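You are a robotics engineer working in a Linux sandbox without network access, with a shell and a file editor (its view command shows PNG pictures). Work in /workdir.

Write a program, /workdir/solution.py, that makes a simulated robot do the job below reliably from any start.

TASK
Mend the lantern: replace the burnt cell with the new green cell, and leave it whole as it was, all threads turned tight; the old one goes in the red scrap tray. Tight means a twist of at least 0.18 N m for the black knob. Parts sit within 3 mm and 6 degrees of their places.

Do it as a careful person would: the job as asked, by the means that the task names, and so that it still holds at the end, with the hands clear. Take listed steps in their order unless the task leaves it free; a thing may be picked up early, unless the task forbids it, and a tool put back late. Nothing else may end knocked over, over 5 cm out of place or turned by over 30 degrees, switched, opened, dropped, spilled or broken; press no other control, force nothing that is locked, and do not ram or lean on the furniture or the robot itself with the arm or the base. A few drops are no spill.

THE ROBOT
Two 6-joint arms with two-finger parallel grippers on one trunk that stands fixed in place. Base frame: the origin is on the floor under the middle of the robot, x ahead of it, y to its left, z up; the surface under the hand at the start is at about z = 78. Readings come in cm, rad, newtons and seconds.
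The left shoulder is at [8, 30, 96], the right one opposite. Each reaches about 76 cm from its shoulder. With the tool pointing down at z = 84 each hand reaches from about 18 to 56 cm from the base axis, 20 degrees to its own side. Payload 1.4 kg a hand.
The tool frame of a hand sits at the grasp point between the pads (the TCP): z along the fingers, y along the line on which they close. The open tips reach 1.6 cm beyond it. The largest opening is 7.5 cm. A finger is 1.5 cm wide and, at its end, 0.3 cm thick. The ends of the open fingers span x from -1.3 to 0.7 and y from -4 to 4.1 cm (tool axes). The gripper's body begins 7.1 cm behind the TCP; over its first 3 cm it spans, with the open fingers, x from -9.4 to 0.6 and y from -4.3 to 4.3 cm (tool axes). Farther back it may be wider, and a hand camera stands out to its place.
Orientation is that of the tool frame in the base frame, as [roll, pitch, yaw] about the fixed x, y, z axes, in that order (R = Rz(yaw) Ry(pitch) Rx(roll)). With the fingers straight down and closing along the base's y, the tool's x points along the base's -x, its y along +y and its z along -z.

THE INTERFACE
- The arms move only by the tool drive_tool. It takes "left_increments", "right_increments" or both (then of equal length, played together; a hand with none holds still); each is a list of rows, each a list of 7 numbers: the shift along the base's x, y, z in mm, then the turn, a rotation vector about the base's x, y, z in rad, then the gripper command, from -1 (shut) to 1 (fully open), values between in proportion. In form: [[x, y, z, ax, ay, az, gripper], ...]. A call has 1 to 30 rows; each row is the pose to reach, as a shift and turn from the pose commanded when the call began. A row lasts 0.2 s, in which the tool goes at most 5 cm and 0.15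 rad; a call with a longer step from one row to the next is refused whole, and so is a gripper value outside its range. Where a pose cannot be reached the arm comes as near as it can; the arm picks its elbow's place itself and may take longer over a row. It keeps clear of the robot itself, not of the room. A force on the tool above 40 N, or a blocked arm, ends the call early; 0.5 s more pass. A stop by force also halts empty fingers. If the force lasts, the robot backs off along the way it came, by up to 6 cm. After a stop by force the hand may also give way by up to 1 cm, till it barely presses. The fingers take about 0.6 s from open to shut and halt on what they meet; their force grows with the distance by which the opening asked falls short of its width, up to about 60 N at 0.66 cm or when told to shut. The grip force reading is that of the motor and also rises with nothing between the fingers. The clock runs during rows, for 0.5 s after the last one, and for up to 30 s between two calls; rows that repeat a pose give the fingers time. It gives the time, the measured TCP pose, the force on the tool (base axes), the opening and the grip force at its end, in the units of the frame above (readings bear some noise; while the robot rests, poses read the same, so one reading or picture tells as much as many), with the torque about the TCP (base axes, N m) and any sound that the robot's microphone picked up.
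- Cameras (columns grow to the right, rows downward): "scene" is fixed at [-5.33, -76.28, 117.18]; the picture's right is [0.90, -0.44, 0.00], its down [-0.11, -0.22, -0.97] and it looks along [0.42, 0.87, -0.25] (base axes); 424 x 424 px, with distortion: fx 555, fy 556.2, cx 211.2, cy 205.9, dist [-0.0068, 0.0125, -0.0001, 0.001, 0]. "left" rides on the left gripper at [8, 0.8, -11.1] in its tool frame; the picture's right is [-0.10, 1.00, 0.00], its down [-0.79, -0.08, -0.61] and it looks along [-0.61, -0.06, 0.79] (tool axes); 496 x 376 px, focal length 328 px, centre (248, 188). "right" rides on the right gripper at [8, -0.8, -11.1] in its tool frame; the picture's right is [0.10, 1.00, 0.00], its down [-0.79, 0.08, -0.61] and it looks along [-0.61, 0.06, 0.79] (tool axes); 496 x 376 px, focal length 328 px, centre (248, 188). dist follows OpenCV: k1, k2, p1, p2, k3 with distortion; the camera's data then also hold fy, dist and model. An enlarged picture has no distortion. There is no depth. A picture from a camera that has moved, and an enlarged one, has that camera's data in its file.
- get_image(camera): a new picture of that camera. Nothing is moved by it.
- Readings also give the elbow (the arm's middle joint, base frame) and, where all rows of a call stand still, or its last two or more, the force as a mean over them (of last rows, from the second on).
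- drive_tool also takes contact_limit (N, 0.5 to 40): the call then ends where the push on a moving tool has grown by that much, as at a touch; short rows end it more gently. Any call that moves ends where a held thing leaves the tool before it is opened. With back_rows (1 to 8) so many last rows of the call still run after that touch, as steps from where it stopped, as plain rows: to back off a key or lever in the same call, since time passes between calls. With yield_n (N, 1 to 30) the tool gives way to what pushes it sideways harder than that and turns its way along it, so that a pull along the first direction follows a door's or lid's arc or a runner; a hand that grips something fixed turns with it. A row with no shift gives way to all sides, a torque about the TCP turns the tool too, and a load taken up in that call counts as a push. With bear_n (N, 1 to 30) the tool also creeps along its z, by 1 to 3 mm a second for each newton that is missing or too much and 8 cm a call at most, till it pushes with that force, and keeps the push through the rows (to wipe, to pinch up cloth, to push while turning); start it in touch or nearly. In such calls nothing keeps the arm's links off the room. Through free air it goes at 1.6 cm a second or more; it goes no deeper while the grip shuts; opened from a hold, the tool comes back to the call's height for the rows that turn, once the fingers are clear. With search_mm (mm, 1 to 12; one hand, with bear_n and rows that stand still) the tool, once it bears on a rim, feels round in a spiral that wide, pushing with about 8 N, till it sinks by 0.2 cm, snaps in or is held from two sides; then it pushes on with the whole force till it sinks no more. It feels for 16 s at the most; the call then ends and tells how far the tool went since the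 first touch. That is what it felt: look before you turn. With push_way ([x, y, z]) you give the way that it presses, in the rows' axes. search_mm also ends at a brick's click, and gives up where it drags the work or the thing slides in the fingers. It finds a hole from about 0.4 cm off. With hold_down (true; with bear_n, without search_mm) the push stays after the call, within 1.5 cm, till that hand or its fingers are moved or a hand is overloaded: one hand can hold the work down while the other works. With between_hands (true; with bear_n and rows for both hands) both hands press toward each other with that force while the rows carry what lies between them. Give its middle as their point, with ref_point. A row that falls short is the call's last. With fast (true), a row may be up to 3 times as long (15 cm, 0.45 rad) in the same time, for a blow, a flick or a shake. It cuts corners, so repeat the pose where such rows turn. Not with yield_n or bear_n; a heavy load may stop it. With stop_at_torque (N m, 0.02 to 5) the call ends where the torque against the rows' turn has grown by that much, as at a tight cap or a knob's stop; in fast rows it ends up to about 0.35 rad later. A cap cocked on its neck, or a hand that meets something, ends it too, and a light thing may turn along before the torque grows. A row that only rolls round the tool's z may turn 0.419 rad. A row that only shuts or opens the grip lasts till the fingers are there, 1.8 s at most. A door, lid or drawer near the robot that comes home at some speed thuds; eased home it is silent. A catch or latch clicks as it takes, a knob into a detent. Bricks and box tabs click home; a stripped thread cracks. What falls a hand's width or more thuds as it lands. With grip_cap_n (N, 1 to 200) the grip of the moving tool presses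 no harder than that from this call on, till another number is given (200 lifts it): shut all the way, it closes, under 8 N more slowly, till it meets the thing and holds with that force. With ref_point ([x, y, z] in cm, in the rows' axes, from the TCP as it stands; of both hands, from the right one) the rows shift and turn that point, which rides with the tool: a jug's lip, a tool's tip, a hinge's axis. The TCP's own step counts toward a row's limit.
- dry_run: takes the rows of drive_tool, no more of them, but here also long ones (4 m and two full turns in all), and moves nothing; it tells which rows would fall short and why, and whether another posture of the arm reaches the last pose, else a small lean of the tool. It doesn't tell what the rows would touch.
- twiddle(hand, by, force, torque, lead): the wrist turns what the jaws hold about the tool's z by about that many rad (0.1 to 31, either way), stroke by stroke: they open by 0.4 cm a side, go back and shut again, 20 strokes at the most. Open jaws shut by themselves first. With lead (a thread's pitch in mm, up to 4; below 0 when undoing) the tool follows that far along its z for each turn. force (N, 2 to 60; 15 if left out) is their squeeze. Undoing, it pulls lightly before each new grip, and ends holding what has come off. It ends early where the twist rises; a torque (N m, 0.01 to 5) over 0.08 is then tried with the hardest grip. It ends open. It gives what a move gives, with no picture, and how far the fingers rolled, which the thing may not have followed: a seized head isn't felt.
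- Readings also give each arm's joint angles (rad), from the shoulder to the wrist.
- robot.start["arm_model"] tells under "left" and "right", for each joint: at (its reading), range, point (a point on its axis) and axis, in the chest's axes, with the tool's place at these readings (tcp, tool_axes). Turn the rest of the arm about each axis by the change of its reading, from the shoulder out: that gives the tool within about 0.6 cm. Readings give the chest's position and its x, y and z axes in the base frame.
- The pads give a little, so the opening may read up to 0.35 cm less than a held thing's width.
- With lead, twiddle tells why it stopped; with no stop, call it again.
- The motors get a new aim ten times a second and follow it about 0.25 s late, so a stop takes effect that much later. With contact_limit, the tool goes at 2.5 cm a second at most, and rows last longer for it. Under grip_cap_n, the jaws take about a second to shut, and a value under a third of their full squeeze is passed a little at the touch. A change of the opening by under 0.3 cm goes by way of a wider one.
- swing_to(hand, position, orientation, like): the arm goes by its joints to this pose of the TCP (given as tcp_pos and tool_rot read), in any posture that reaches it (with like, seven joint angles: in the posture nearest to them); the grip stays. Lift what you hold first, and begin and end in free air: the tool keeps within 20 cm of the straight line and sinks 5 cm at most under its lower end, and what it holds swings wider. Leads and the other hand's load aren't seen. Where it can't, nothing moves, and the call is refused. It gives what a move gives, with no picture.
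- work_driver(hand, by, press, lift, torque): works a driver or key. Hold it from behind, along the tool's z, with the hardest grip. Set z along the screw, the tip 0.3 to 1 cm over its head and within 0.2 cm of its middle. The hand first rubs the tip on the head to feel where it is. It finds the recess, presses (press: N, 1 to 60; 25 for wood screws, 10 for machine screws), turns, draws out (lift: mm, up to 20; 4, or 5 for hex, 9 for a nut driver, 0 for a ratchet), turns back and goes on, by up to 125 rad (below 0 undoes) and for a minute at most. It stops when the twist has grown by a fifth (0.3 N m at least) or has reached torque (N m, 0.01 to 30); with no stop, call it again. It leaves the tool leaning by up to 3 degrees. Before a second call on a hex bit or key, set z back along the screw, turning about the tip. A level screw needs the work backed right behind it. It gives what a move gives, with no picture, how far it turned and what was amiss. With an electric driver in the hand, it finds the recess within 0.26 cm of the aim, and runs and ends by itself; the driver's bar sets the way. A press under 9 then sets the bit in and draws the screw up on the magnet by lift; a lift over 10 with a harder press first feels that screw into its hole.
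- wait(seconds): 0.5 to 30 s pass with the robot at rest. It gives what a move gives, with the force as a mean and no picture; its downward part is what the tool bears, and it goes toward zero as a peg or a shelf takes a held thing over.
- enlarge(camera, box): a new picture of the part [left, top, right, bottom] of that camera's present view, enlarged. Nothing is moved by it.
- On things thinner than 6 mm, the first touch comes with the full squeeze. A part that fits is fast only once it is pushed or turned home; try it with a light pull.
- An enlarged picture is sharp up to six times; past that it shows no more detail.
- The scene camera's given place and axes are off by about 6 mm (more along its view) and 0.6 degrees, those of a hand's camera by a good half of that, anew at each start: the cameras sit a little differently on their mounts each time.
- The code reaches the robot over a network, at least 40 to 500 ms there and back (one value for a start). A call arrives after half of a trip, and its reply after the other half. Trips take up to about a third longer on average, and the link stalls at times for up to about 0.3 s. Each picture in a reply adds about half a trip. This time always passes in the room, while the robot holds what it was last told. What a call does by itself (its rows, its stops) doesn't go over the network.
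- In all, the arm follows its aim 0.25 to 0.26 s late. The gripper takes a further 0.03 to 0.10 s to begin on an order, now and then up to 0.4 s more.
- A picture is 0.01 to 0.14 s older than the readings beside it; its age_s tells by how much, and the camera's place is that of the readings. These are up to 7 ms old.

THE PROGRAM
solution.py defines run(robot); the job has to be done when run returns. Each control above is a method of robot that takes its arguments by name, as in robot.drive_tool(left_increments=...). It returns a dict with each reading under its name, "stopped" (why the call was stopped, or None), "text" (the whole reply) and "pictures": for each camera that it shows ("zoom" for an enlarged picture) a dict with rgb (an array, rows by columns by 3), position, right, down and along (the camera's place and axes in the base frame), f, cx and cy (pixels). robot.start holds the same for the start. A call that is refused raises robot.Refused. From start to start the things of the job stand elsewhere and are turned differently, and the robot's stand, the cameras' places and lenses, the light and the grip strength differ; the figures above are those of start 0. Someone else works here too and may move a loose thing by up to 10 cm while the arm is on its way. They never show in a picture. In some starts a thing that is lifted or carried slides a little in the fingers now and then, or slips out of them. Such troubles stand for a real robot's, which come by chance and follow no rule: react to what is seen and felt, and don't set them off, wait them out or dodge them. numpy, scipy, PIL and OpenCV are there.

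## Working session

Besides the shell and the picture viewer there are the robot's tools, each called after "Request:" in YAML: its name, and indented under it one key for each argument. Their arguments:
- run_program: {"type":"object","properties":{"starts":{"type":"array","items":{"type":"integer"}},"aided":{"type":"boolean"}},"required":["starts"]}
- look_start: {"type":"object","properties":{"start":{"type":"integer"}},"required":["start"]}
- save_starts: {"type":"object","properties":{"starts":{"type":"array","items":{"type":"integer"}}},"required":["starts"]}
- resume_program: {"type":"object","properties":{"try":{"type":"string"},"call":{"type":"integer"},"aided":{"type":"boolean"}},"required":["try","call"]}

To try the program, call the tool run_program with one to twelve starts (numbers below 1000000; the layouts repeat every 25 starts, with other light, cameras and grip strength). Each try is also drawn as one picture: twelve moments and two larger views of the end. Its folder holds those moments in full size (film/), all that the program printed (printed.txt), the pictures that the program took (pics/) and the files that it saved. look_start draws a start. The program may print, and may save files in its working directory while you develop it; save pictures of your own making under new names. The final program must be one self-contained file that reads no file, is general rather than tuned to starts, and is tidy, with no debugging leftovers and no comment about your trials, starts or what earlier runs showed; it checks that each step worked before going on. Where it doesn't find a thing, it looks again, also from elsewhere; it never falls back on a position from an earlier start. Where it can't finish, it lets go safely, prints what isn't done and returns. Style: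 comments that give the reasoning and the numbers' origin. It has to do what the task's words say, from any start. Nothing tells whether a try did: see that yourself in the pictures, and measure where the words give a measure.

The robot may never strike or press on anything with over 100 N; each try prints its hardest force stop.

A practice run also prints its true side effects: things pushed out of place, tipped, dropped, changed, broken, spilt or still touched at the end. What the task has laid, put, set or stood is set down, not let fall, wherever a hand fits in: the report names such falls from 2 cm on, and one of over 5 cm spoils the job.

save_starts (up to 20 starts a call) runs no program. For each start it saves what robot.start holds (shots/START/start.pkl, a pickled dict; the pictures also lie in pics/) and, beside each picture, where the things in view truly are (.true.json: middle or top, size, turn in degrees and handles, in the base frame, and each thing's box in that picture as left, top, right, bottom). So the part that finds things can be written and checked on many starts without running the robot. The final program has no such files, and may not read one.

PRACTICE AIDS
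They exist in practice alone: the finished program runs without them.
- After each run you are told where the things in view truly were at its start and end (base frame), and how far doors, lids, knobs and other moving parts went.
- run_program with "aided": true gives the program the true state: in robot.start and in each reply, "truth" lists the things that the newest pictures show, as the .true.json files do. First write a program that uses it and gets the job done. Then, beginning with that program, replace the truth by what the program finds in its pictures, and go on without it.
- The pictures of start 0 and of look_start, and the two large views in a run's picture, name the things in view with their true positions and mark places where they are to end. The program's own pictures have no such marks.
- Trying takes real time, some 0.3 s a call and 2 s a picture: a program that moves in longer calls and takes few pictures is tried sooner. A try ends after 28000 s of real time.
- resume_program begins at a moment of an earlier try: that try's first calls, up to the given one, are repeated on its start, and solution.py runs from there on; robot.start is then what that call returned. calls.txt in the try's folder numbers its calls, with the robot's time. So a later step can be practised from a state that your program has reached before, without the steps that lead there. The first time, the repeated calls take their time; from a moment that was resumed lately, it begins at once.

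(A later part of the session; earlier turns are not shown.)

Request:
run_program:
  starts: [425,428,430,433,434,437,438,441,442,443,445,446]

```text
start 425: the program ran to its end; ended at 1042 s after 570 calls; force stops 0; side effects: none; picture: runs/032_start425/film.png
truly, at the start (base frame, cm): green cell middle [31.6, -0.4, 82.0], turned 160.0 degrees; light tower middle [43.5, 15.0, 86.9], turned -90.0 degrees; lantern globe middle [43.5, 15.0, 88.5], turned -90.0 degrees; lantern hat middle [43.5, 15.0, 91.4], turned -90.0 degrees; black knob middle [43.5, 15.0, 93.4], turned -90.0 degrees; red scrap tray top [42.5, -13.5, 79.2], turned -90.0 degrees; lantern body middle [43.5, 15.0, 86.2], turned -90.0 degrees; battery lead middle [42.5, -45.6, 79.0], turned to -0.0 degrees (shut 0.0, open 110.0); grey rework board middle [42.5, 15.0, 79.5], turned -90.0 degrees; battery lead middle [43.4, -45.8, 79.1], turned to 0.0 degrees (shut 0.0, open 110.0); battery lead middle [41.9, -46.1, 78.9], turned to 0.0 degrees (shut 0.0, open 110.0); red scrap tray middle [42.5, -13.5, 80.5], turned -90.0 degrees; battery lead middle [43.8, -46.6, 79.3], turned to 0.0 degrees (shut 0.0, open 110.0); driver board middle [41.2, -48.2, 78.6], turned to -0.0 degrees (shut 0.0, open 170.0); battery middle [43.7, -50.4, 79.3], turned 174.0 degrees; battery middle [50.1, -48.0, 79.3], turned 3.0 degrees
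truly, at the end (base frame, cm): light tower middle [43.3, 15.0, 86.9], turned -90.0 degrees; lantern globe middle [43.3, 15.0, 88.5], turned -88.0 degrees; lantern hat middle [43.3, 15.1, 91.4], turned -38.0 degrees; black knob middle [43.4, 15.0, 93.4], turned -168.0 degrees; burnt cell middle [44.2, -15.0, 82.4], turned 124.0 degrees; red scrap tray top [42.4, -13.5, 79.2], turned -90.0 degrees; battery middle [33.8, -48.0, 79.3], turned -4.0 degrees; driver board middle [35.9, -50.0, 78.6], turned to -0.0 degrees (shut 0.0, open 170.0); lantern body middle [43.4, 15.0, 86.2], turned -89.0 degrees; driver board middle [41.2, -48.2, 78.6], turned to -0.0 degrees (shut 0.0, open 170.0); grey rework board middle [42.4, 15.0, 79.5], turned -90.0 degrees; battery middle [43.7, -50.4, 79.3], turned 174.0 degrees; driver board middle [33.2, -59.8, 78.6], turned to -0.0 degrees (shut 0.0, open 170.0); battery middle [35.9, -61.6, 79.3], turned -173.0 degrees; driver board middle [47.7, -50.2, 78.6], turned to 0.0 degrees (shut 0.0, open 170.0); battery middle [50.1, -48.0, 79.3], turned 3.0 degrees
truly, parts that move: battery lead turns from 0 (shut) to 110 (open) degrees: -0 at the start, -0 to -0 on the way, -0 at the end; battery lead turns from 0 (shut) to 110 (open) degrees: 0 at the start, 0 to 0 on the way, 0 at the end; battery lead turns from 0 (shut) to 110 (open) degrees: 0 at the start, 0 to 0 on the way, 0 at the end; battery lead turns from 0 (shut) to 110 (open) degrees: 0 at the start, 0 to 0 on the way, 0 at the end; driver board turns from 0 (shut) to 170 (open) degrees: -0 at the start, -0 to -0 on the way, -0 at the end; driver board turns from 0 (shut) to 170 (open) degrees: -0 at the start, -0 to -0 on the way, -0 at the end; driver board turns from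 0 (shut) to 170 (open) degrees: 0 at the start, 0 to 0 on the way, 0 at the end; driver board turns from 0 (shut) to 170 (open) degrees: -0 at the start, -0 to -0 on the way, -0 at the end
The lantern is mended. The twist on its knob read 0.46 N m.

start 428: the program ran to its end; ended at 863 s after 478 calls; force stops 0; side effects: none; picture: runs/032_start428/film.png
truly, at the start (base frame, cm): light tower middle [38.5, 20.0, 86.9], turned -90.0 degrees; lantern globe middle [38.5, 20.0, 88.5], turned -90.0 degrees; lantern hat middle [38.5, 20.0, 91.4], turned -90.0 degrees; black knob middle [38.5, 20.0, 93.4], turned -90.0 degrees; lantern body middle [38.5, 20.0, 86.2], turned -90.0 degrees; battery lead middle [38.4, -40.8, 79.1], turned to 0.0 degrees (shut 0.0, open 110.0); battery lead middle [37.5, -40.6, 79.0], turned to -0.0 degrees (shut 0.0, open 110.0); battery lead middle [38.8, -41.6, 79.3], turned to 0.0 degrees (shut 0.0, open 110.0); battery lead middle [36.9, -41.1, 78.9], turned to 0.0 degrees (shut 0.0, open 110.0); grey rework board middle [37.5, 20.0, 79.5], turned -90.0 degrees; battery middle [45.1, -43.0, 79.3], turned 3.0 degrees; driver board middle [36.2, -43.2, 78.6], turned to -0.0 degrees (shut 0.0, open 170.0); battery middle [38.7, -45.4, 79.3], turned 174.0 degrees; driver board middle [42.7, -45.2, 78.6], turned to 0.0 degrees (shut 0.0, open 170.0); battery middle [49.7, -43.0, 79.3], turned 6.0 degrees; battery middle [28.8, -43.0, 79.3], turned -4.0 degrees
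truly, at the end (base frame, cm): light tower middle [39.1, 20.4, 86.9], turned -98.0 degrees; lantern globe middle [39.1, 20.4, 88.5], turned -98.0 degrees; lantern hat middle [39.1, 20.4, 91.4], turned -98.0 degrees; black knob middle [39.1, 20.4, 93.4], turned -97.0 degrees; burnt cell middle [37.0, -5.1, 82.4], turned 133.0 degrees; red scrap tray top [36.6, -4.4, 79.2], turned 15.0 degrees; battery middle [28.8, -43.0, 79.3], turned -4.0 degrees; driver board middle [30.9, -45.0, 78.6], turned to -0.0 degrees (shut 0.0, open 170.0); lantern body middle [39.1, 20.4, 86.2], turned -97.0 degrees; driver board middle [36.2, -43.2, 78.6], turned to -0.0 degrees (shut 0.0, open 170.0); grey rework board middle [37.5, 20.0, 79.5], turned -90.0 degrees; battery middle [38.7, -45.4, 79.3], turned 174.0 degrees; driver board middle [28.2, -54.8, 78.6], turned to -0.0 degrees (shut 0.0, open 170.0); battery middle [30.9, -56.6, 79.3], turned -173.0 degrees; battery middle [36.3, -54.2, 79.3], turned 9.0 degrees; driver board middle [42.7, -45.2, 78.6], turned to 0.0 degrees (shut 0.0, open 170.0)
truly, parts that move: battery lead turns from 0 (shut) to 110 (open) degrees: 0 at the start, 0 to 0 on the way, 0 at the end; battery lead turns from 0 (shut) to 110 (open) degrees: -0 at the start, -0 to -0 on the way, -0 at the end; battery lead turns from 0 (shut) to 110 (open) degrees: 0 at the start, 0 to 0 on the way, 0 at the end; battery lead turns from 0 (shut) to 110 (open) degrees: 0 at the start, 0 to 0 on the way, 0 at the end; driver board turns from 0 (shut) to 170 (open) degrees: -0 at the start, -0 to -0 on the way, -0 at the end; driver board turns from 0 (shut) to 170 (open) degrees: 0 at the start, 0 to 0 on the way, 0 at the end; driver board turns from 0 (shut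) to 170 (open) degrees: -0 at the start, -0 to -0 on the way, -0 at the end; driver board turns from 0 (shut) to 170 (open) degrees: -0 at the start, -0 to -0 on the way, -0 at the end
The lantern is mended. The twist on its knob read 0.48 N m.

start 430: the program ran to its end; ended at 995 s after 571 calls; force stops 0; side effects: none; picture: runs/032_start430/film.png
truly, at the start (base frame, cm): green cell middle [51.9, -13.7, 82.0], turned -141.0 degrees; light tower middle [48.5, 5.0, 86.9], turned -90.0 degrees; lantern globe middle [48.5, 5.0, 88.5], turned -90.0 degrees; lantern hat middle [48.5, 5.0, 91.4], turned -90.0 degrees; black knob middle [48.5, 5.0, 93.4], turned -90.0 degrees; red scrap tray top [47.5, -23.5, 79.2], turned -90.0 degrees; red scrap tray middle [47.5, -23.5, 80.5], turned -90.0 degrees; lantern body middle [48.5, 5.0, 86.2], turned -90.0 degrees; grey rework board middle [47.5, 5.0, 79.5], turned -90.0 degrees; battery middle [38.8, -58.0, 79.3], turned -4.0 degrees; driver board middle [46.2, -58.2, 78.6], turned to -0.0 degrees (shut 0.0, open 170.0); driver board middle [40.9, -60.0, 78.6], turned to -0.0 degrees (shut 0.0, open 170.0); battery middle [48.7, -60.4, 79.3], turned 174.0 degrees; battery middle [55.1, -58.0, 79.3], turned 3.0 degrees; driver board middle [52.7, -60.2, 78.6], turned to 0.0 degrees (shut 0.0, open 170.0); green press button middle [74.6, -29.1, 85.7], slid to -0.0 (shut 0.0, open 0.5)
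truly, at the end (base frame, cm): light tower middle [48.4, 4.9, 86.9], turned -91.0 degrees; lantern globe middle [48.4, 4.9, 88.5], turned -91.0 degrees; lantern hat middle [48.4, 4.9, 91.4], turned -91.0 degrees; black knob middle [48.3, 4.9, 93.4], turned -19.0 degrees; burnt cell middle [46.9, -23.7, 82.4], turned 128.0 degrees; red scrap tray top [47.5, -23.5, 79.2], turned -90.0 degrees; red scrap tray middle [47.5, -23.5, 80.5], turned -90.0 degrees; battery middle [38.8, -58.0, 79.3], turned -4.0 degrees; driver board middle [40.9, -60.0, 78.6], turned to -0.0 degrees (shut 0.0, open 170.0); driver board middle [46.2, -58.2, 78.6], turned to -0.0 degrees (shut 0.0, open 170.0); lantern body middle [48.3, 4.9, 86.2], turned -89.0 degrees; grey rework board middle [47.5, 5.0, 79.5], turned -90.0 degrees; battery middle [48.7, -60.4, 79.3], turned 174.0 degrees; driver board middle [38.2, -69.8, 78.6], turned to -0.0 degrees (shut 0.0, open 170.0); driver board middle [52.7, -60.2, 78.6], turned to 0.0 degrees (shut 0.0, open 170.0); battery middle [55.1, -58.0, 79.3], turned 3.0 degrees
truly, parts that move: driver board turns from 0 (shut) to 170 (open) degrees: -0 at the start, -0 to -0 on the way, -0 at the end; driver board turns from 0 (shut) to 170 (open) degrees: -0 at the start, -0 to -0 on the way, -0 at the end; driver board turns from 0 (shut) to 170 (open) degrees: 0 at the start, 0 to 0 on the way, 0 at the end; green press button slides from 0 (shut) to 5 (open) mm: -0 at the start, -0 to -0 on the way, -0 at the end; driver board turns from 0 (shut) to 170 (open) degrees: -0 at the start, -0 to -0 on the way, -0 at the end; driver board turns from 0 (shut) to 170 (open) degrees: -0 at the start, -0 to -0 on the way, -0 at the end
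The lantern is mended. The twist on its knob read 0.47 N m.

start 433: the program ran to its end; ended at 1042 s after 488 calls; force stops 0; side effects: none; picture: runs/032_start433/film.png
truly, at the start (base frame, cm): green cell middle [38.1, 2.2, 82.0], turned 16.0 degrees; light tower middle [43.5, 20.0, 86.9], turned -90.0 degrees; lantern globe middle [43.5, 20.0, 88.5], turned -90.0 degrees; lantern hat middle [43.5, 20.0, 91.4], turned -90.0 degrees; black knob middle [43.5, 20.0, 93.4], turned -90.0 degrees; red scrap tray top [42.5, -8.5, 79.2], turned -90.0 degrees; lantern body middle [43.5, 20.0, 86.2], turned -90.0 degrees; battery lead middle [42.5, -40.6, 79.0], turned to -0.0 degrees (shut 0.0, open 110.0); grey rework board middle [42.5, 20.0, 79.5], turned -90.0 degrees; battery lead middle [43.4, -40.8, 79.1], turned to 0.0 degrees (shut 0.0, open 110.0); battery lead middle [41.9, -41.1, 78.9], turned to 0.0 degrees (shut 0.0, open 110.0); battery lead middle [43.8, -41.6, 79.3], turned to 0.0 degrees (shut 0.0, open 110.0); driver board middle [41.2, -43.2, 78.6], turned to -0.0 degrees (shut 0.0, open 170.0); battery middle [43.7, -45.4, 79.3], turned 174.0 degrees; driver board middle [35.9, -45.0, 78.6], turned to -0.0 degrees (shut 0.0, open 170.0); battery middle [50.1, -43.0, 79.3], turned 3.0 degrees
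truly, at the end (base frame, cm): light tower middle [43.5, 20.5, 86.9], turned -95.0 degrees; lantern globe middle [43.5, 20.5, 88.5], turned -96.0 degrees; lantern hat middle [43.5, 20.5, 91.4], turned -96.0 degrees; black knob middle [43.5, 20.5, 93.4], turned -153.0 degrees; burnt cell middle [43.7, -9.6, 82.4], turned 130.0 degrees; red scrap tray top [42.5, -8.5, 79.2], turned -90.0 degrees; battery middle [33.8, -43.0, 79.3], turned -4.0 degrees; driver board middle [35.9, -45.0, 78.6], turned to -0.0 degrees (shut 0.0, open 170.0); lantern body middle [43.5, 20.5, 86.2], turned -95.0 degrees; driver board middle [41.2, -43.2, 78.6], turned to -0.0 degrees (shut 0.0, open 170.0); grey rework board middle [42.5, 20.0, 79.5], turned -90.0 degrees; driver board middle [33.2, -54.8, 78.6], turned to -0.0 degrees (shut 0.0, open 170.0); battery middle [43.7, -45.4, 79.3], turned 174.0 degrees; battery middle [35.9, -56.6, 79.3], turned -173.0 degrees; battery middle [41.3, -54.2, 79.3], turned 9.0 degrees; driver board middle [47.7, -45.2, 78.6], turned to 0.0 degrees (shut 0.0, open 170.0)
truly, parts that move: battery lead turns from 0 (shut) to 110 (open) degrees: -0 at the start, -0 to -0 on the way, -0 at the end; battery lead turns from 0 (shut) to 110 (open) degrees: 0 at the start, 0 to 0 on the way, 0 at the end; battery lead turns from 0 (shut) to 110 (open) degrees: 0 at the start, 0 to 0 on the way, 0 at the end; battery lead turns from 0 (shut) to 110 (open) degrees: 0 at the start, 0 to 0 on the way, 0 at the end; driver board turns from 0 (shut) to 170 (open) degrees: -0 at the start, -0 to -0 on the way, -0 at the end; driver board turns from 0 (shut) to 170 (open) degrees: -0 at the start, -0 to -0 on the way, -0 at the end; driver board turns from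 0 (shut) to 170 (open) degrees: 0 at the start, 0 to 0 on the way, 0 at the end; green press button slides from 0 (shut) to 5 (open) mm: -0 at the start, -0 to -0 on the way, -0 at the end
The lantern is mended. The twist on its knob read 0.47 N m.

start 434: the program ran to its end; ended at 1168 s after 575 calls; force stops 0; side effects: none; picture: runs/032_start434/film.png
truly, at the start (base frame, cm): green cell middle [56.7, 2.7, 82.0], turned -61.0 degrees; light tower middle [48.5, 15.0, 86.9], turned -90.0 degrees; lantern globe middle [48.5, 15.0, 88.5], turned -90.0 degrees; lantern hat middle [48.5, 15.0, 91.4], turned -90.0 degrees; black knob middle [48.5, 15.0, 93.4], turned -90.0 degrees; red scrap tray top [47.5, -13.5, 79.2], turned -90.0 degrees; lantern body middle [48.5, 15.0, 86.2], turned -90.0 degrees; grey rework board middle [47.5, 15.0, 79.5], turned -90.0 degrees; battery lead middle [47.5, -45.6, 79.0], turned to -0.0 degrees (shut 0.0, open 110.0); battery lead middle [46.9, -46.1, 78.9], turned to 0.0 degrees (shut 0.0, open 110.0); red scrap tray middle [47.5, -13.5, 80.5], turned -90.0 degrees; battery middle [38.8, -48.0, 79.3], turned -4.0 degrees; battery lead middle [48.8, -46.6, 79.3], turned to 0.0 degrees (shut 0.0, open 110.0); driver board middle [46.2, -48.2, 78.6], turned to -0.0 degrees (shut 0.0, open 170.0); battery middle [48.7, -50.4, 79.3], turned 174.0 degrees; battery middle [55.1, -48.0, 79.3], turned 3.0 degrees
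truly, at the end (base frame, cm): light tower middle [48.4, 15.3, 86.9], turned -91.0 degrees; lantern globe middle [48.4, 15.3, 88.5], turned -91.0 degrees; lantern hat middle [48.4, 15.3, 91.4], turned -91.0 degrees; black knob middle [48.4, 15.2, 93.4], turned -111.0 degrees; burnt cell middle [48.7, -13.9, 82.4], turned 136.0 degrees; red scrap tray top [47.6, -13.5, 79.2], turned -90.0 degrees; battery middle [38.8, -48.0, 79.3], turned -4.0 degrees; driver board middle [40.9, -50.0, 78.6], turned to -0.0 degrees (shut 0.0, open 170.0); lantern body middle [48.4, 15.2, 86.2], turned -90.0 degrees; driver board middle [46.2, -48.2, 78.6], turned to -0.0 degrees (shut 0.0, open 170.0); grey rework board middle [47.6, 15.0, 79.5], turned -90.0 degrees; driver board middle [38.2, -59.8, 78.6], turned to -0.0 degrees (shut 0.0, open 170.0); battery middle [48.7, -50.4, 79.3], turned 174.0 degrees; battery middle [40.9, -61.6, 79.3], turned -173.0 degrees; battery middle [46.3, -59.2, 79.3], turned 9.0 degrees; driver board middle [52.7, -50.2, 78.6], turned to 0.0 degrees (shut 0.0, open 170.0)
truly, parts that move: battery lead turns from 0 (shut) to 110 (open) degrees: -0 at the start, -0 to -0 on the way, -0 at the end; battery lead turns from 0 (shut) to 110 (open) degrees: 0 at the start, 0 to 0 on the way, 0 at the end; battery lead turns from 0 (shut) to 110 (open) degrees: 0 at the start, 0 to 0 on the way, 0 at the end; driver board turns from 0 (shut) to 170 (open) degrees: -0 at the start, -0 to -0 on the way, -0 at the end; driver board turns from 0 (shut) to 170 (open) degrees: -0 at the start, -0 to -0 on the way, -0 at the end; driver board turns from 0 (shut) to 170 (open) degrees: 0 at the start, 0 to 0 on the way, 0 at the end; driver board turns from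 0 (shut) to 170 (open) degrees: -0 at the start, -0 to -0 on the way, -0 at the end; driver board turns from 0 (shut) to 170 (open) degrees: -0 at the start, -0 to -0 on the way, -0 at the end
The lantern is mended. The twist on its knob read 0.46 N m.

start 437: the program ran to its end; ended at 997 s after 506 calls; force stops 0; side effects: none; picture: runs/032_start437/film.png
truly, at the start (base frame, cm): green cell middle [49.7, 12.6, 82.0], turned -73.0 degrees; light tower middle [43.5, 25.0, 86.9], turned -90.0 degrees; lantern globe middle [43.5, 25.0, 88.5], turned -90.0 degrees; lantern hat middle [43.5, 25.0, 91.4], turned -90.0 degrees; black knob middle [43.5, 25.0, 93.4], turned -90.0 degrees; red scrap tray top [42.5, -3.5, 79.2], turned -90.0 degrees; battery lead middle [42.5, -35.6, 79.0], turned to -0.0 degrees (shut 0.0, open 110.0); battery lead middle [41.9, -36.1, 78.9], turned to 0.0 degrees (shut 0.0, open 110.0); battery lead middle [43.4, -35.8, 79.1], turned to 0.0 degrees (shut 0.0, open 110.0); battery lead middle [43.8, -36.6, 79.3], turned to 0.0 degrees (shut 0.0, open 110.0); driver board middle [41.2, -38.2, 78.6], turned to -0.0 degrees (shut 0.0, open 170.0); battery middle [33.8, -38.0, 79.3], turned -4.0 degrees; battery middle [43.7, -40.4, 79.3], turned 174.0 degrees; driver board middle [35.9, -40.0, 78.6], turned to -0.0 degrees (shut 0.0, open 170.0); lantern body middle [43.5, 25.0, 86.2], turned -90.0 degrees; battery middle [50.1, -38.0, 79.3], turned 3.0 degrees
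truly, at the end (base frame, cm): light tower middle [43.7, 25.2, 86.9], turned -91.0 degrees; lantern globe middle [43.7, 25.2, 88.5], turned -91.0 degrees; lantern hat middle [43.7, 25.2, 91.4], turned -91.0 degrees; black knob middle [43.6, 25.2, 93.4], turned -114.0 degrees; burnt cell middle [43.4, -5.3, 82.4], turned 133.0 degrees; red scrap tray top [42.5, -3.5, 79.2], turned -90.0 degrees; battery middle [33.8, -38.0, 79.3], turned -4.0 degrees; driver board middle [35.9, -40.0, 78.6], turned to -0.0 degrees (shut 0.0, open 170.0); lantern body middle [43.6, 25.2, 86.2], turned -89.0 degrees; driver board middle [33.2, -49.8, 78.6], turned to -0.0 degrees (shut 0.0, open 170.0); driver board middle [41.2, -38.2, 78.6], turned to -0.0 degrees (shut 0.0, open 170.0); grey rework board middle [42.5, 25.0, 79.5], turned -90.0 degrees; battery middle [35.9, -51.6, 79.3], turned -173.0 degrees; battery middle [43.7, -40.4, 79.3], turned 174.0 degrees; battery middle [41.3, -49.2, 79.3], turned 9.0 degrees; battery tray middle [46.5, -45.0, 79.1], turned -90.0 degrees
truly, parts that move: battery lead turns from 0 (shut) to 110 (open) degrees: -0 at the start, -0 to -0 on the way, -0 at the end; battery lead turns from 0 (shut) to 110 (open) degrees: 0 at the start, 0 to 0 on the way, 0 at the end; battery lead turns from 0 (shut) to 110 (open) degrees: 0 at the start, 0 to 0 on the way, 0 at the end; battery lead turns from 0 (shut) to 110 (open) degrees: 0 at the start, 0 to 0 on the way, 0 at the end; driver board turns from 0 (shut) to 170 (open) degrees: -0 at the start, -0 to -0 on the way, -0 at the end; driver board turns from 0 (shut) to 170 (open) degrees: -0 at the start, -0 to -0 on the way, -0 at the end; driver board turns from 0 (shut) to 170 (open)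 degrees: -0 at the start, -0 to -0 on the way, -0 at the end; battery lead turns from 0 (shut) to 110 (open) degrees: 0 at the start, 0 to 0 on the way, 0 at the end
The lantern is mended. The twist on its knob read 0.50 N m.

start 438: the program ran to its end; ended at 897 s after 502 calls; force stops 0; side effects: none; picture: runs/032_start438/film.png
truly, at the start (base frame, cm): green cell middle [27.0, 2.0, 82.0], turned -70.0 degrees; light tower middle [38.5, 10.0, 86.9], turned -90.0 degrees; lantern globe middle [38.5, 10.0, 88.5], turned -90.0 degrees; lantern hat middle [38.5, 10.0, 91.4], turned -90.0 degrees; black knob middle [38.5, 10.0, 93.4], turned -90.0 degrees; lantern body middle [38.5, 10.0, 86.2], turned -90.0 degrees; red scrap tray middle [43.1, -9.3, 80.5], turned 154.0 degrees; grey rework board middle [37.5, 10.0, 79.5], turned -90.0 degrees; lantern leaflet middle [62.5, 10.0, 91.3], turned -90.0 degrees; battery tray middle [41.5, -60.0, 79.1], turned -90.0 degrees; empty housing middle [69.0, -52.0, 81.6], turned -90.0 degrees; air hose middle [78.3, -31.6, 91.3]; empty housing middle [73.5, 49.8, 81.2], turned -35.0 degrees; empty housing middle [74.3, 51.0, 81.1], turned -25.0 degrees; empty housing middle [75.0, 52.2, 81.1], turned -31.0 degrees; empty housing middle [75.7, 53.4, 81.1], turned 150.0 degrees
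truly, at the end (base frame, cm): light tower middle [38.2, 9.9, 86.9], turned -93.0 degrees; lantern globe middle [38.2, 9.9, 88.5], turned -93.0 degrees; lantern hat middle [38.2, 9.9, 91.4], turned -93.0 degrees; black knob middle [38.1, 9.9, 93.4], turned -120.0 degrees; burnt cell middle [44.0, -10.3, 82.4], turned 136.0 degrees; red scrap tray top [43.1, -9.3, 79.2], turned 154.0 degrees; battery middle [28.8, -53.0, 79.3], turned -4.0 degrees; driver board middle [30.9, -55.0, 78.6], turned to -0.0 degrees (shut 0.0, open 170.0); driver board middle [36.2, -53.2, 78.6], turned to -0.0 degrees (shut 0.0, open 170.0); lantern body middle [38.1, 9.9, 86.2], turned -92.0 degrees; battery middle [38.7, -55.4, 79.3], turned 174.0 degrees; grey rework board middle [37.5, 10.0, 79.5], turned -90.0 degrees; battery lead middle [28.7, -62.0, 79.0], turned to -0.0 degrees (shut 0.0, open 110.0); battery middle [45.1, -53.0, 79.3], turned 3.0 degrees; driver board middle [42.7, -55.2, 78.6], turned to 0.0 degrees (shut 0.0, open 170.0); driver board middle [28.2, -64.8, 78.6], turned to -0.0 degrees (shut 0.0, open 170.0)
truly, parts that move: driver board turns from 0 (shut) to 170 (open) degrees: -0 at the start, -0 to -0 on the way, 0 at the end; driver board turns from 0 (shut) to 170 (open) degrees: 0 at the start, 0 to 0 on the way, 0 at the end; driver board turns from 0 (shut) to 170 (open) degrees: -0 at the start, -0 to -0 on the way, -0 at the end; green press button slides from 0 (shut) to 5 (open) mm: -0 at the start, -0 to -0 on the way, -0 at the end; driver board turns from 0 (shut) to 170 (open) degrees: -0 at the start, -0 to -0 on the way, -0 at the end; driver board turns from 0 (shut) to 170 (open) degrees: -0 at the start, -0 to -0 on the way, -0 at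 the end; driver board turns from 0 (shut) to 170 (open) degrees: -0 at the start, -0 to -0 on the way, -0 at the end; battery lead turns from 0 (shut) to 110 (open) degrees: -0 at the start, -0 to -0 on the way, -0 at the end
The lantern is mended. The twist on its knob read 0.48 N m.

start 441: the program ran to its end; ended at 1013 s after 538 calls; force stops 0; side effects: none; picture: runs/032_start441/film.png
truly, at the start (base frame, cm): green cell middle [35.5, -14.6, 82.0], turned -72.0 degrees; light tower middle [43.5, 5.0, 86.9], turned -90.0 degrees; lantern globe middle [43.5, 5.0, 88.5], turned -90.0 degrees; lantern hat middle [43.5, 5.0, 91.4], turned -90.0 degrees; black knob middle [43.5, 5.0, 93.4], turned -90.0 degrees; red scrap tray top [42.5, -23.5, 79.2], turned -90.0 degrees; red scrap tray middle [42.5, -23.5, 80.5], turned -90.0 degrees; lantern body middle [43.5, 5.0, 86.2], turned -90.0 degrees; grey rework board middle [42.5, 5.0, 79.5], turned -90.0 degrees; green press button middle [69.6, -29.1, 85.7], slid to -0.0 (shut 0.0, open 0.5); battery middle [33.8, -58.0, 79.3], turned -4.0 degrees; driver board middle [35.9, -60.0, 78.6], turned to -0.0 degrees (shut 0.0, open 170.0); lantern leaflet middle [67.5, 5.0, 91.3], turned -90.0 degrees; battery tray middle [46.5, -65.0, 79.1], turned -90.0 degrees; empty housing middle [78.5, 44.8, 81.2], turned -35.0 degrees; empty housing middle [74.0, -57.0, 81.6], turned -90.0 degrees
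truly, at the end (base frame, cm): light tower middle [43.1, 5.2, 86.9], turned -91.0 degrees; lantern globe middle [43.1, 5.2, 88.5], turned -91.0 degrees; lantern hat middle [43.1, 5.2, 91.4], turned -91.0 degrees; black knob middle [43.1, 5.1, 93.4], turned -78.0 degrees; burnt cell middle [42.0, -24.7, 82.4], turned 118.0 degrees; red scrap tray top [42.5, -23.5, 79.2], turned -90.0 degrees; red scrap tray middle [42.5, -23.5, 80.5], turned -90.0 degrees; battery middle [33.8, -58.0, 79.3], turned -4.0 degrees; driver board middle [35.9, -60.0, 78.6], turned to -0.0 degrees (shut 0.0, open 170.0); driver board middle [41.2, -58.2, 78.6], turned to -0.0 degrees (shut 0.0, open 170.0); lantern body middle [43.1, 5.1, 86.2], turned -89.0 degrees; grey rework board middle [42.5, 5.0, 79.5], turned -90.0 degrees; battery middle [43.7, -60.4, 79.3], turned 174.0 degrees; battery middle [50.1, -58.0, 79.3], turned 3.0 degrees; driver board middle [47.7, -60.2, 78.6], turned to 0.0 degrees (shut 0.0, open 170.0); driver board middle [33.2, -69.8, 78.6], turned to -0.0 degrees (shut 0.0, open 170.0)
truly, parts that move: green press button slides from 0 (shut) to 5 (open) mm: -0 at the start, -0 to -0 on the way, -0 at the end; driver board turns from 0 (shut) to 170 (open) degrees: -0 at the start, -0 to -0 on the way, -0 at the end; driver board turns from 0 (shut) to 170 (open) degrees: -0 at the start, -0 to -0 on the way, -0 at the end; driver board turns from 0 (shut) to 170 (open) degrees: 0 at the start, 0 to 0 on the way, 0 at the end; driver board turns from 0 (shut) to 170 (open) degrees: -0 at the start, -0 to -0 on the way, -0 at the end; driver board turns from 0 (shut) to 170 (open) degrees: -0 at the start, -0 to -0 on the way, -0 at the end
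The lantern is mended. The twist on its knob read 0.43 N m.

start 442: the program ran to its end; ended at 1053 s after 546 calls; force stops 0; side effects: none; picture: runs/032_start442/film.png
truly, at the start (base frame, cm): green cell middle [48.2, 18.3, 82.0], turned -17.0 degrees; light tower middle [38.5, 20.0, 86.9], turned -90.0 degrees; lantern globe middle [38.5, 20.0, 88.5], turned -90.0 degrees; lantern hat middle [38.5, 20.0, 91.4], turned -90.0 degrees; black knob middle [38.5, 20.0, 93.4], turned -90.0 degrees; red scrap tray top [37.5, -8.5, 79.2], turned -90.0 degrees; lantern body middle [38.5, 20.0, 86.2], turned -90.0 degrees; battery lead middle [38.4, -40.8, 79.1], turned to 0.0 degrees (shut 0.0, open 110.0); battery lead middle [37.5, -40.6, 79.0], turned to -0.0 degrees (shut 0.0, open 110.0); battery lead middle [38.8, -41.6, 79.3], turned to 0.0 degrees (shut 0.0, open 110.0); grey rework board middle [37.5, 20.0, 79.5], turned -90.0 degrees; battery lead middle [36.9, -41.1, 78.9], turned to 0.0 degrees (shut 0.0, open 110.0); battery middle [45.1, -43.0, 79.3], turned 3.0 degrees; driver board middle [36.2, -43.2, 78.6], turned to -0.0 degrees (shut 0.0, open 170.0); battery middle [38.7, -45.4, 79.3], turned 174.0 degrees; driver board middle [42.7, -45.2, 78.6], turned to 0.0 degrees (shut 0.0, open 170.0)
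truly, at the end (base frame, cm): light tower middle [38.8, 20.1, 86.9], turned -91.0 degrees; lantern globe middle [38.8, 20.1, 88.5], turned -91.0 degrees; lantern hat middle [38.8, 20.1, 91.4], turned -91.0 degrees; black knob middle [38.8, 20.1, 93.4], turned -141.0 degrees; burnt cell middle [38.2, -8.3, 82.4], turned 129.0 degrees; red scrap tray top [37.6, -8.5, 79.2], turned -90.0 degrees; battery middle [28.8, -43.0, 79.3], turned -4.0 degrees; driver board middle [30.9, -45.0, 78.6], turned to -0.0 degrees (shut 0.0, open 170.0); lantern body middle [38.8, 20.1, 86.2], turned -89.0 degrees; driver board middle [36.2, -43.2, 78.6], turned to -0.0 degrees (shut 0.0, open 170.0); battery middle [38.7, -45.4, 79.3], turned 174.0 degrees; grey rework board middle [37.5, 20.0, 79.5], turned -90.0 degrees; driver board middle [28.2, -54.8, 78.6], turned to -0.0 degrees (shut 0.0, open 170.0); driver board middle [42.7, -45.2, 78.6], turned to 0.0 degrees (shut 0.0, open 170.0); battery middle [30.9, -56.6, 79.3], turned -173.0 degrees; battery middle [36.3, -54.2, 79.3], turned 9.0 degrees
truly, parts that move: battery lead turns from 0 (shut) to 110 (open) degrees: 0 at the start, 0 to 0 on the way, 0 at the end; battery lead turns from 0 (shut) to 110 (open) degrees: -0 at the start, -0 to -0 on the way, -0 at the end; battery lead turns from 0 (shut) to 110 (open) degrees: 0 at the start, 0 to 0 on the way, 0 at the end; battery lead turns from 0 (shut) to 110 (open) degrees: 0 at the start, 0 to 0 on the way, 0 at the end; driver board turns from 0 (shut) to 170 (open) degrees: -0 at the start, -0 to -0 on the way, -0 at the end; driver board turns from 0 (shut) to 170 (open) degrees: 0 at the start, 0 to 0 on the way, 0 at the end; driver board turns from 0 (shut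) to 170 (open) degrees: -0 at the start, -0 to -0 on the way, -0 at the end; driver board turns from 0 (shut) to 170 (open) degrees: -0 at the start, -0 to -0 on the way, -0 at the end
The lantern is mended. The twist on its knob read 0.46 N m.

start 443: the program ran to its end; ended at 1030 s after 573 calls; force stops 0; side effects: none; picture: runs/032_start443/film.png
truly, at the start (base frame, cm): green cell middle [52.0, 29.6, 82.0], turned -96.0 degrees; light tower middle [48.5, 20.0, 86.9], turned -90.0 degrees; lantern globe middle [48.5, 20.0, 88.5], turned -90.0 degrees; lantern hat middle [48.5, 20.0, 91.4], turned -90.0 degrees; black knob middle [48.5, 20.0, 93.4], turned -90.0 degrees; lantern body middle [48.5, 20.0, 86.2], turned -90.0 degrees; battery middle [38.8, -43.0, 79.3], turned -4.0 degrees; battery lead middle [46.9, -41.1, 78.9], turned to 0.0 degrees (shut 0.0, open 110.0); grey rework board middle [47.5, 20.0, 79.5], turned -90.0 degrees; driver board middle [46.2, -43.2, 78.6], turned to -0.0 degrees (shut 0.0, open 170.0); driver board middle [40.9, -45.0, 78.6], turned to -0.0 degrees (shut 0.0, open 170.0); battery middle [48.7, -45.4, 79.3], turned 174.0 degrees; battery middle [55.1, -43.0, 79.3], turned 3.0 degrees; driver board middle [52.7, -45.2, 78.6], turned to 0.0 degrees (shut 0.0, open 170.0); battery tray middle [51.5, -50.0, 79.1], turned -90.0 degrees; battery middle [59.7, -43.0, 79.3], turned 6.0 degrees
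truly, at the end (base frame, cm): light tower middle [48.7, 19.9, 86.9], turned -87.0 degrees; lantern globe middle [48.7, 19.9, 88.5], turned -88.0 degrees; lantern hat middle [48.7, 19.9, 91.4], turned -88.0 degrees; black knob middle [48.7, 19.9, 93.4], turned -94.0 degrees; burnt cell middle [38.6, 2.3, 82.4], turned 143.0 degrees; red scrap tray top [38.3, 3.4, 79.2], turned 176.0 degrees; battery middle [38.8, -43.0, 79.3], turned -4.0 degrees; driver board middle [40.9, -45.0, 78.6], turned to -0.0 degrees (shut 0.0, open 170.0); driver board middle [38.2, -54.8, 78.6], turned to -0.0 degrees (shut 0.0, open 170.0); driver board middle [46.2, -43.2, 78.6], turned to -0.0 degrees (shut 0.0, open 170.0); lantern body middle [48.7, 19.9, 86.2], turned -90.0 degrees; grey rework board middle [47.5, 20.0, 79.5], turned -90.0 degrees; battery middle [40.9, -56.6, 79.3], turned -173.0 degrees; battery middle [48.7, -45.4, 79.3], turned 174.0 degrees; battery middle [46.3, -54.2, 79.3], turned 9.0 degrees; driver board middle [52.7, -45.2, 78.6], turned to 0.0 degrees (shut 0.0, open 170.0)
truly, parts that move: battery lead turns from 0 (shut) to 110 (open) degrees: 0 at the start, 0 to 0 on the way, 0 at the end; driver board turns from 0 (shut) to 170 (open) degrees: -0 at the start, -0 to -0 on the way, -0 at the end; driver board turns from 0 (shut) to 170 (open) degrees: -0 at the start, -0 to -0 on the way, -0 at the end; driver board turns from 0 (shut) to 170 (open) degrees: 0 at the start, 0 to 0 on the way, 0 at the end; driver board turns from 0 (shut) to 170 (open) degrees: -0 at the start, -0 to -0 on the way, -0 at the end
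The lantern is mended. The twist on its knob read 0.43 N m.

start 445: the program ran to its end; ended at 1078 s after 576 calls; force stops 0; side effects: none; picture: runs/032_start445/film.png
truly, at the start (base frame, cm): green cell middle [55.5, -7.4, 82.0], turned 13.0 degrees; light tower middle [48.5, 10.0, 86.9], turned -90.0 degrees; lantern globe middle [48.5, 10.0, 88.5], turned -90.0 degrees; lantern hat middle [48.5, 10.0, 91.4], turned -90.0 degrees; black knob middle [48.5, 10.0, 93.4], turned -90.0 degrees; red scrap tray top [47.5, -18.5, 79.2], turned -90.0 degrees; red scrap tray middle [47.5, -18.5, 80.5], turned -90.0 degrees; lantern body middle [48.5, 10.0, 86.2], turned -90.0 degrees; grey rework board middle [47.5, 10.0, 79.5], turned -90.0 degrees; battery middle [38.8, -53.0, 79.3], turned -4.0 degrees; driver board middle [46.2, -53.2, 78.6], turned to -0.0 degrees (shut 0.0, open 170.0); battery middle [48.7, -55.4, 79.3], turned 174.0 degrees; battery middle [55.1, -53.0, 79.3], turned 3.0 degrees; driver board middle [52.7, -55.2, 78.6], turned to 0.0 degrees (shut 0.0, open 170.0); battery middle [59.7, -53.0, 79.3], turned 6.0 degrees; lantern leaflet middle [71.2, 17.7, 91.3], turned -91.0 degrees
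truly, at the end (base frame, cm): light tower middle [48.5, 10.0, 86.9], turned -88.0 degrees; lantern globe middle [48.5, 10.0, 88.5], turned -88.0 degrees; lantern hat middle [48.5, 10.0, 91.4], turned -90.0 degrees; black knob middle [48.5, 10.0, 93.4], turned -101.0 degrees; burnt cell middle [48.6, -19.9, 82.4], turned 134.0 degrees; red scrap tray top [47.5, -18.5, 79.2], turned -90.0 degrees; battery middle [38.8, -53.0, 79.3], turned -4.0 degrees; driver board middle [40.9, -55.0, 78.6], turned to -0.0 degrees (shut 0.0, open 170.0); driver board middle [46.2, -53.2, 78.6], turned to -0.0 degrees (shut 0.0, open 170.0); lantern body middle [48.5, 10.0, 86.2], turned -89.0 degrees; red scrap tray middle [47.5, -18.5, 80.5], turned -90.0 degrees; grey rework board middle [47.5, 10.0, 79.5], turned -90.0 degrees; battery middle [48.7, -55.4, 79.3], turned 174.0 degrees; driver board middle [38.2, -64.8, 78.6], turned to -0.0 degrees (shut 0.0, open 170.0); battery middle [40.9, -66.6, 79.3], turned -173.0 degrees; driver board middle [52.7, -55.2, 78.6], turned to 0.0 degrees (shut 0.0, open 170.0)
truly, parts that move: driver board turns from 0 (shut) to 170 (open) degrees: -0 at the start, -0 to -0 on the way, -0 at the end; driver board turns from 0 (shut) to 170 (open) degrees: 0 at the start, 0 to 0 on the way, 0 at the end; green press button slides from 0 (shut) to 5 (open) mm: -0 at the start, -0 to -0 on the way, -0 at the end; driver board turns from 0 (shut) to 170 (open) degrees: -0 at the start, -0 to -0 on the way, -0 at the end; driver board turns from 0 (shut) to 170 (open) degrees: -0 at the start, -0 to -0 on the way, -0 at the end; driver board turns from 0 (shut) to 170 (open) degrees: -0 at the start, -0 to -0 on the way, -0 at the end
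The lantern is mended. The twist on its knob read 0.44 N m.

start 446: the program ran to its end; ended at 1026 s after 602 calls; force stops 0; side effects: none; picture: runs/032_start446/film.png
truly, at the start (base frame, cm): green cell middle [38.7, -0.5, 82.0], turned -56.0 degrees; light tower middle [43.5, 10.0, 86.9], turned -90.0 degrees; lantern globe middle [43.5, 10.0, 88.5], turned -90.0 degrees; lantern hat middle [43.5, 10.0, 91.4], turned -90.0 degrees; black knob middle [43.5, 10.0, 93.4], turned -90.0 degrees; red scrap tray top [35.4, -12.5, 79.2], turned 80.0 degrees; red scrap tray middle [35.4, -12.5, 80.5], turned 80.0 degrees; lantern body middle [43.5, 10.0, 86.2], turned -90.0 degrees; grey rework board middle [42.5, 10.0, 79.5], turned -90.0 degrees; green press button middle [69.6, -24.1, 85.7], slid to -0.0 (shut 0.0, open 0.5); thin nylon block middle [70.5, -32.8, 84.0], turned -78.0 degrees; battery tray middle [46.5, -60.0, 79.1], turned -90.0 degrees; lantern leaflet middle [67.5, 10.0, 91.3], turned -90.0 degrees; empty housing middle [74.0, -52.0, 81.6], turned -90.0 degrees; empty housing middle [78.5, 49.8, 81.2], turned -35.0 degrees; thick nylon block middle [83.3, -31.6, 84.8], turned -78.0 degrees
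truly, at the end (base frame, cm): light tower middle [43.4, 9.8, 86.9], turned -91.0 degrees; lantern globe middle [43.4, 9.8, 88.5], turned -91.0 degrees; lantern hat middle [43.4, 9.8, 91.4], turned -59.0 degrees; black knob middle [43.4, 9.7, 93.4], turned -93.0 degrees; burnt cell middle [36.7, -12.8, 82.4], turned 124.0 degrees; red scrap tray top [35.5, -12.5, 79.2], turned 80.0 degrees; battery middle [33.8, -53.0, 79.3], turned -4.0 degrees; driver board middle [35.9, -55.0, 78.6], turned to -0.0 degrees (shut 0.0, open 170.0); driver board middle [41.2, -53.2, 78.6], turned to -0.0 degrees (shut 0.0, open 170.0); lantern body middle [43.4, 9.7, 86.2], turned -89.0 degrees; red scrap tray middle [35.5, -12.5, 80.5], turned 80.0 degrees; battery middle [43.7, -55.4, 79.3], turned 174.0 degrees; grey rework board middle [42.6, 10.0, 79.5], turned -90.0 degrees; driver board middle [33.2, -64.8, 78.6], turned to -0.0 degrees (shut 0.0, open 170.0); driver board middle [47.7, -55.2, 78.6], turned to 0.0 degrees (shut 0.0, open 170.0); battery middle [50.1, -53.0, 79.3], turned 3.0 degrees
truly, parts that move: green press button slides from 0 (shut) to 5 (open) mm: -0 at the start, -0 to -0 on the way, -0 at the end; driver board turns from 0 (shut) to 170 (open) degrees: -0 at the start, -0 to -0 on the way, -0 at the end; driver board turns from 0 (shut) to 170 (open) degrees: -0 at the start, -0 to -0 on the way, -0 at the end; driver board turns from 0 (shut) to 170 (open) degrees: -0 at the start, -0 to -0 on the way, -0 at the end; driver board turns from 0 (shut) to 170 (open) degrees: 0 at the start, 0 to 0 on the way, 0 at the end; driver board turns from 0 (shut) to 170 (open) degrees: -0 at the start, -0 to -0 on the way, -0 at the end
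The lantern is mended. The twist on its knob read 0.48 N m.
```

```bash
cd /workdir && cmp solution.py final_032.py && echo same && wc -l solution.py && ls runs | grep '^032' && ls runs/$(ls runs | grep '^032' | head -1) && ls runs/$(ls runs | grep '^032' | head -1)/film && cat mont.py
```

```text
same
1914 solution.py
032_start425
032_start428
032_start430
032_start433
032_start434
032_start437
032_start438
032_start441
032_start442
032_start443
032_start445
032_start446
calls.txt
film
film.png
pics
printed.txt
solution.py
00_0s.png
01_41s.png
02_73s.png
03_121s.png
04_175s.png
05_249s.png
06_313s.png
07_444s.png
08_619s.png
09_810s.png
10_899s.png
11_1042s.png
import sys
from PIL import Image, ImageDraw
def mont(files,out,cols=3,scale=1.0,label=True):
    ims=[Image.open(f).convert('RGB') if isinstance(f,str) else Image.fromarray(f) for f in files]
    ims=[i.resize((int(i.width*scale),int(i.height*scale)),Image.LANCZOS) for i in ims]
    w=max(i.width for i in ims);h=max(i.height for i in ims)
    rows=(len(ims)+cols-1)//cols
    W=Image.new('RGB',(w*cols,h*rows))
    d=ImageDraw.Draw(W)
    for j,im in enumerate(ims):
        W.paste(im,(w*(j%cols),h*(j//cols)))
        if label and isinstance(files[j],str): d.text((w*(j%cols)+3,h*(j//cols)+2),'/'.join(files[j].split('/')[-3:])[-40:],fill=(255,255,0))
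    W.save(out)
if __name__=='__main__':
    mont(sys.argv[4:],sys.argv[1],int(sys.argv[2]),float(sys.argv[3]))
```

```bash
cd /workdir && python3 mont.py m.png 4 0.9 $(for d in runs/032_start*; do ls $d/film/11_*; done) && for d in runs/032_start*; do echo "== $d"; tail -n 8 $d/printed.txt; cmp $d/solution.py solution.py; done
```

```text
== runs/032_start425
The lantern is mended. The twist on its knob read 0.46 N m.
== runs/032_start428
The lantern is mended. The twist on its knob read 0.48 N m.
== runs/032_start430
The lantern is mended. The twist on its knob read 0.47 N m.
== runs/032_start433
The lantern is mended. The twist on its knob read 0.47 N m.
== runs/032_start434
The lantern is mended. The twist on its knob read 0.46 N m.
== runs/032_start437
The lantern is mended. The twist on its knob read 0.50 N m.
== runs/032_start438
The lantern is mended. The twist on its knob read 0.48 N m.
== runs/032_start441
The lantern is mended. The twist on its knob read 0.43 N m.
== runs/032_start442
The lantern is mended. The twist on its knob read 0.46 N m.
== runs/032_start443
The lantern is mended. The twist on its knob read 0.43 N m.
== runs/032_start445
The lantern is mended. The twist on its knob read 0.44 N m.
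== runs/032_start446
The lantern is mended. The twist on its knob read 0.48 N m.
```

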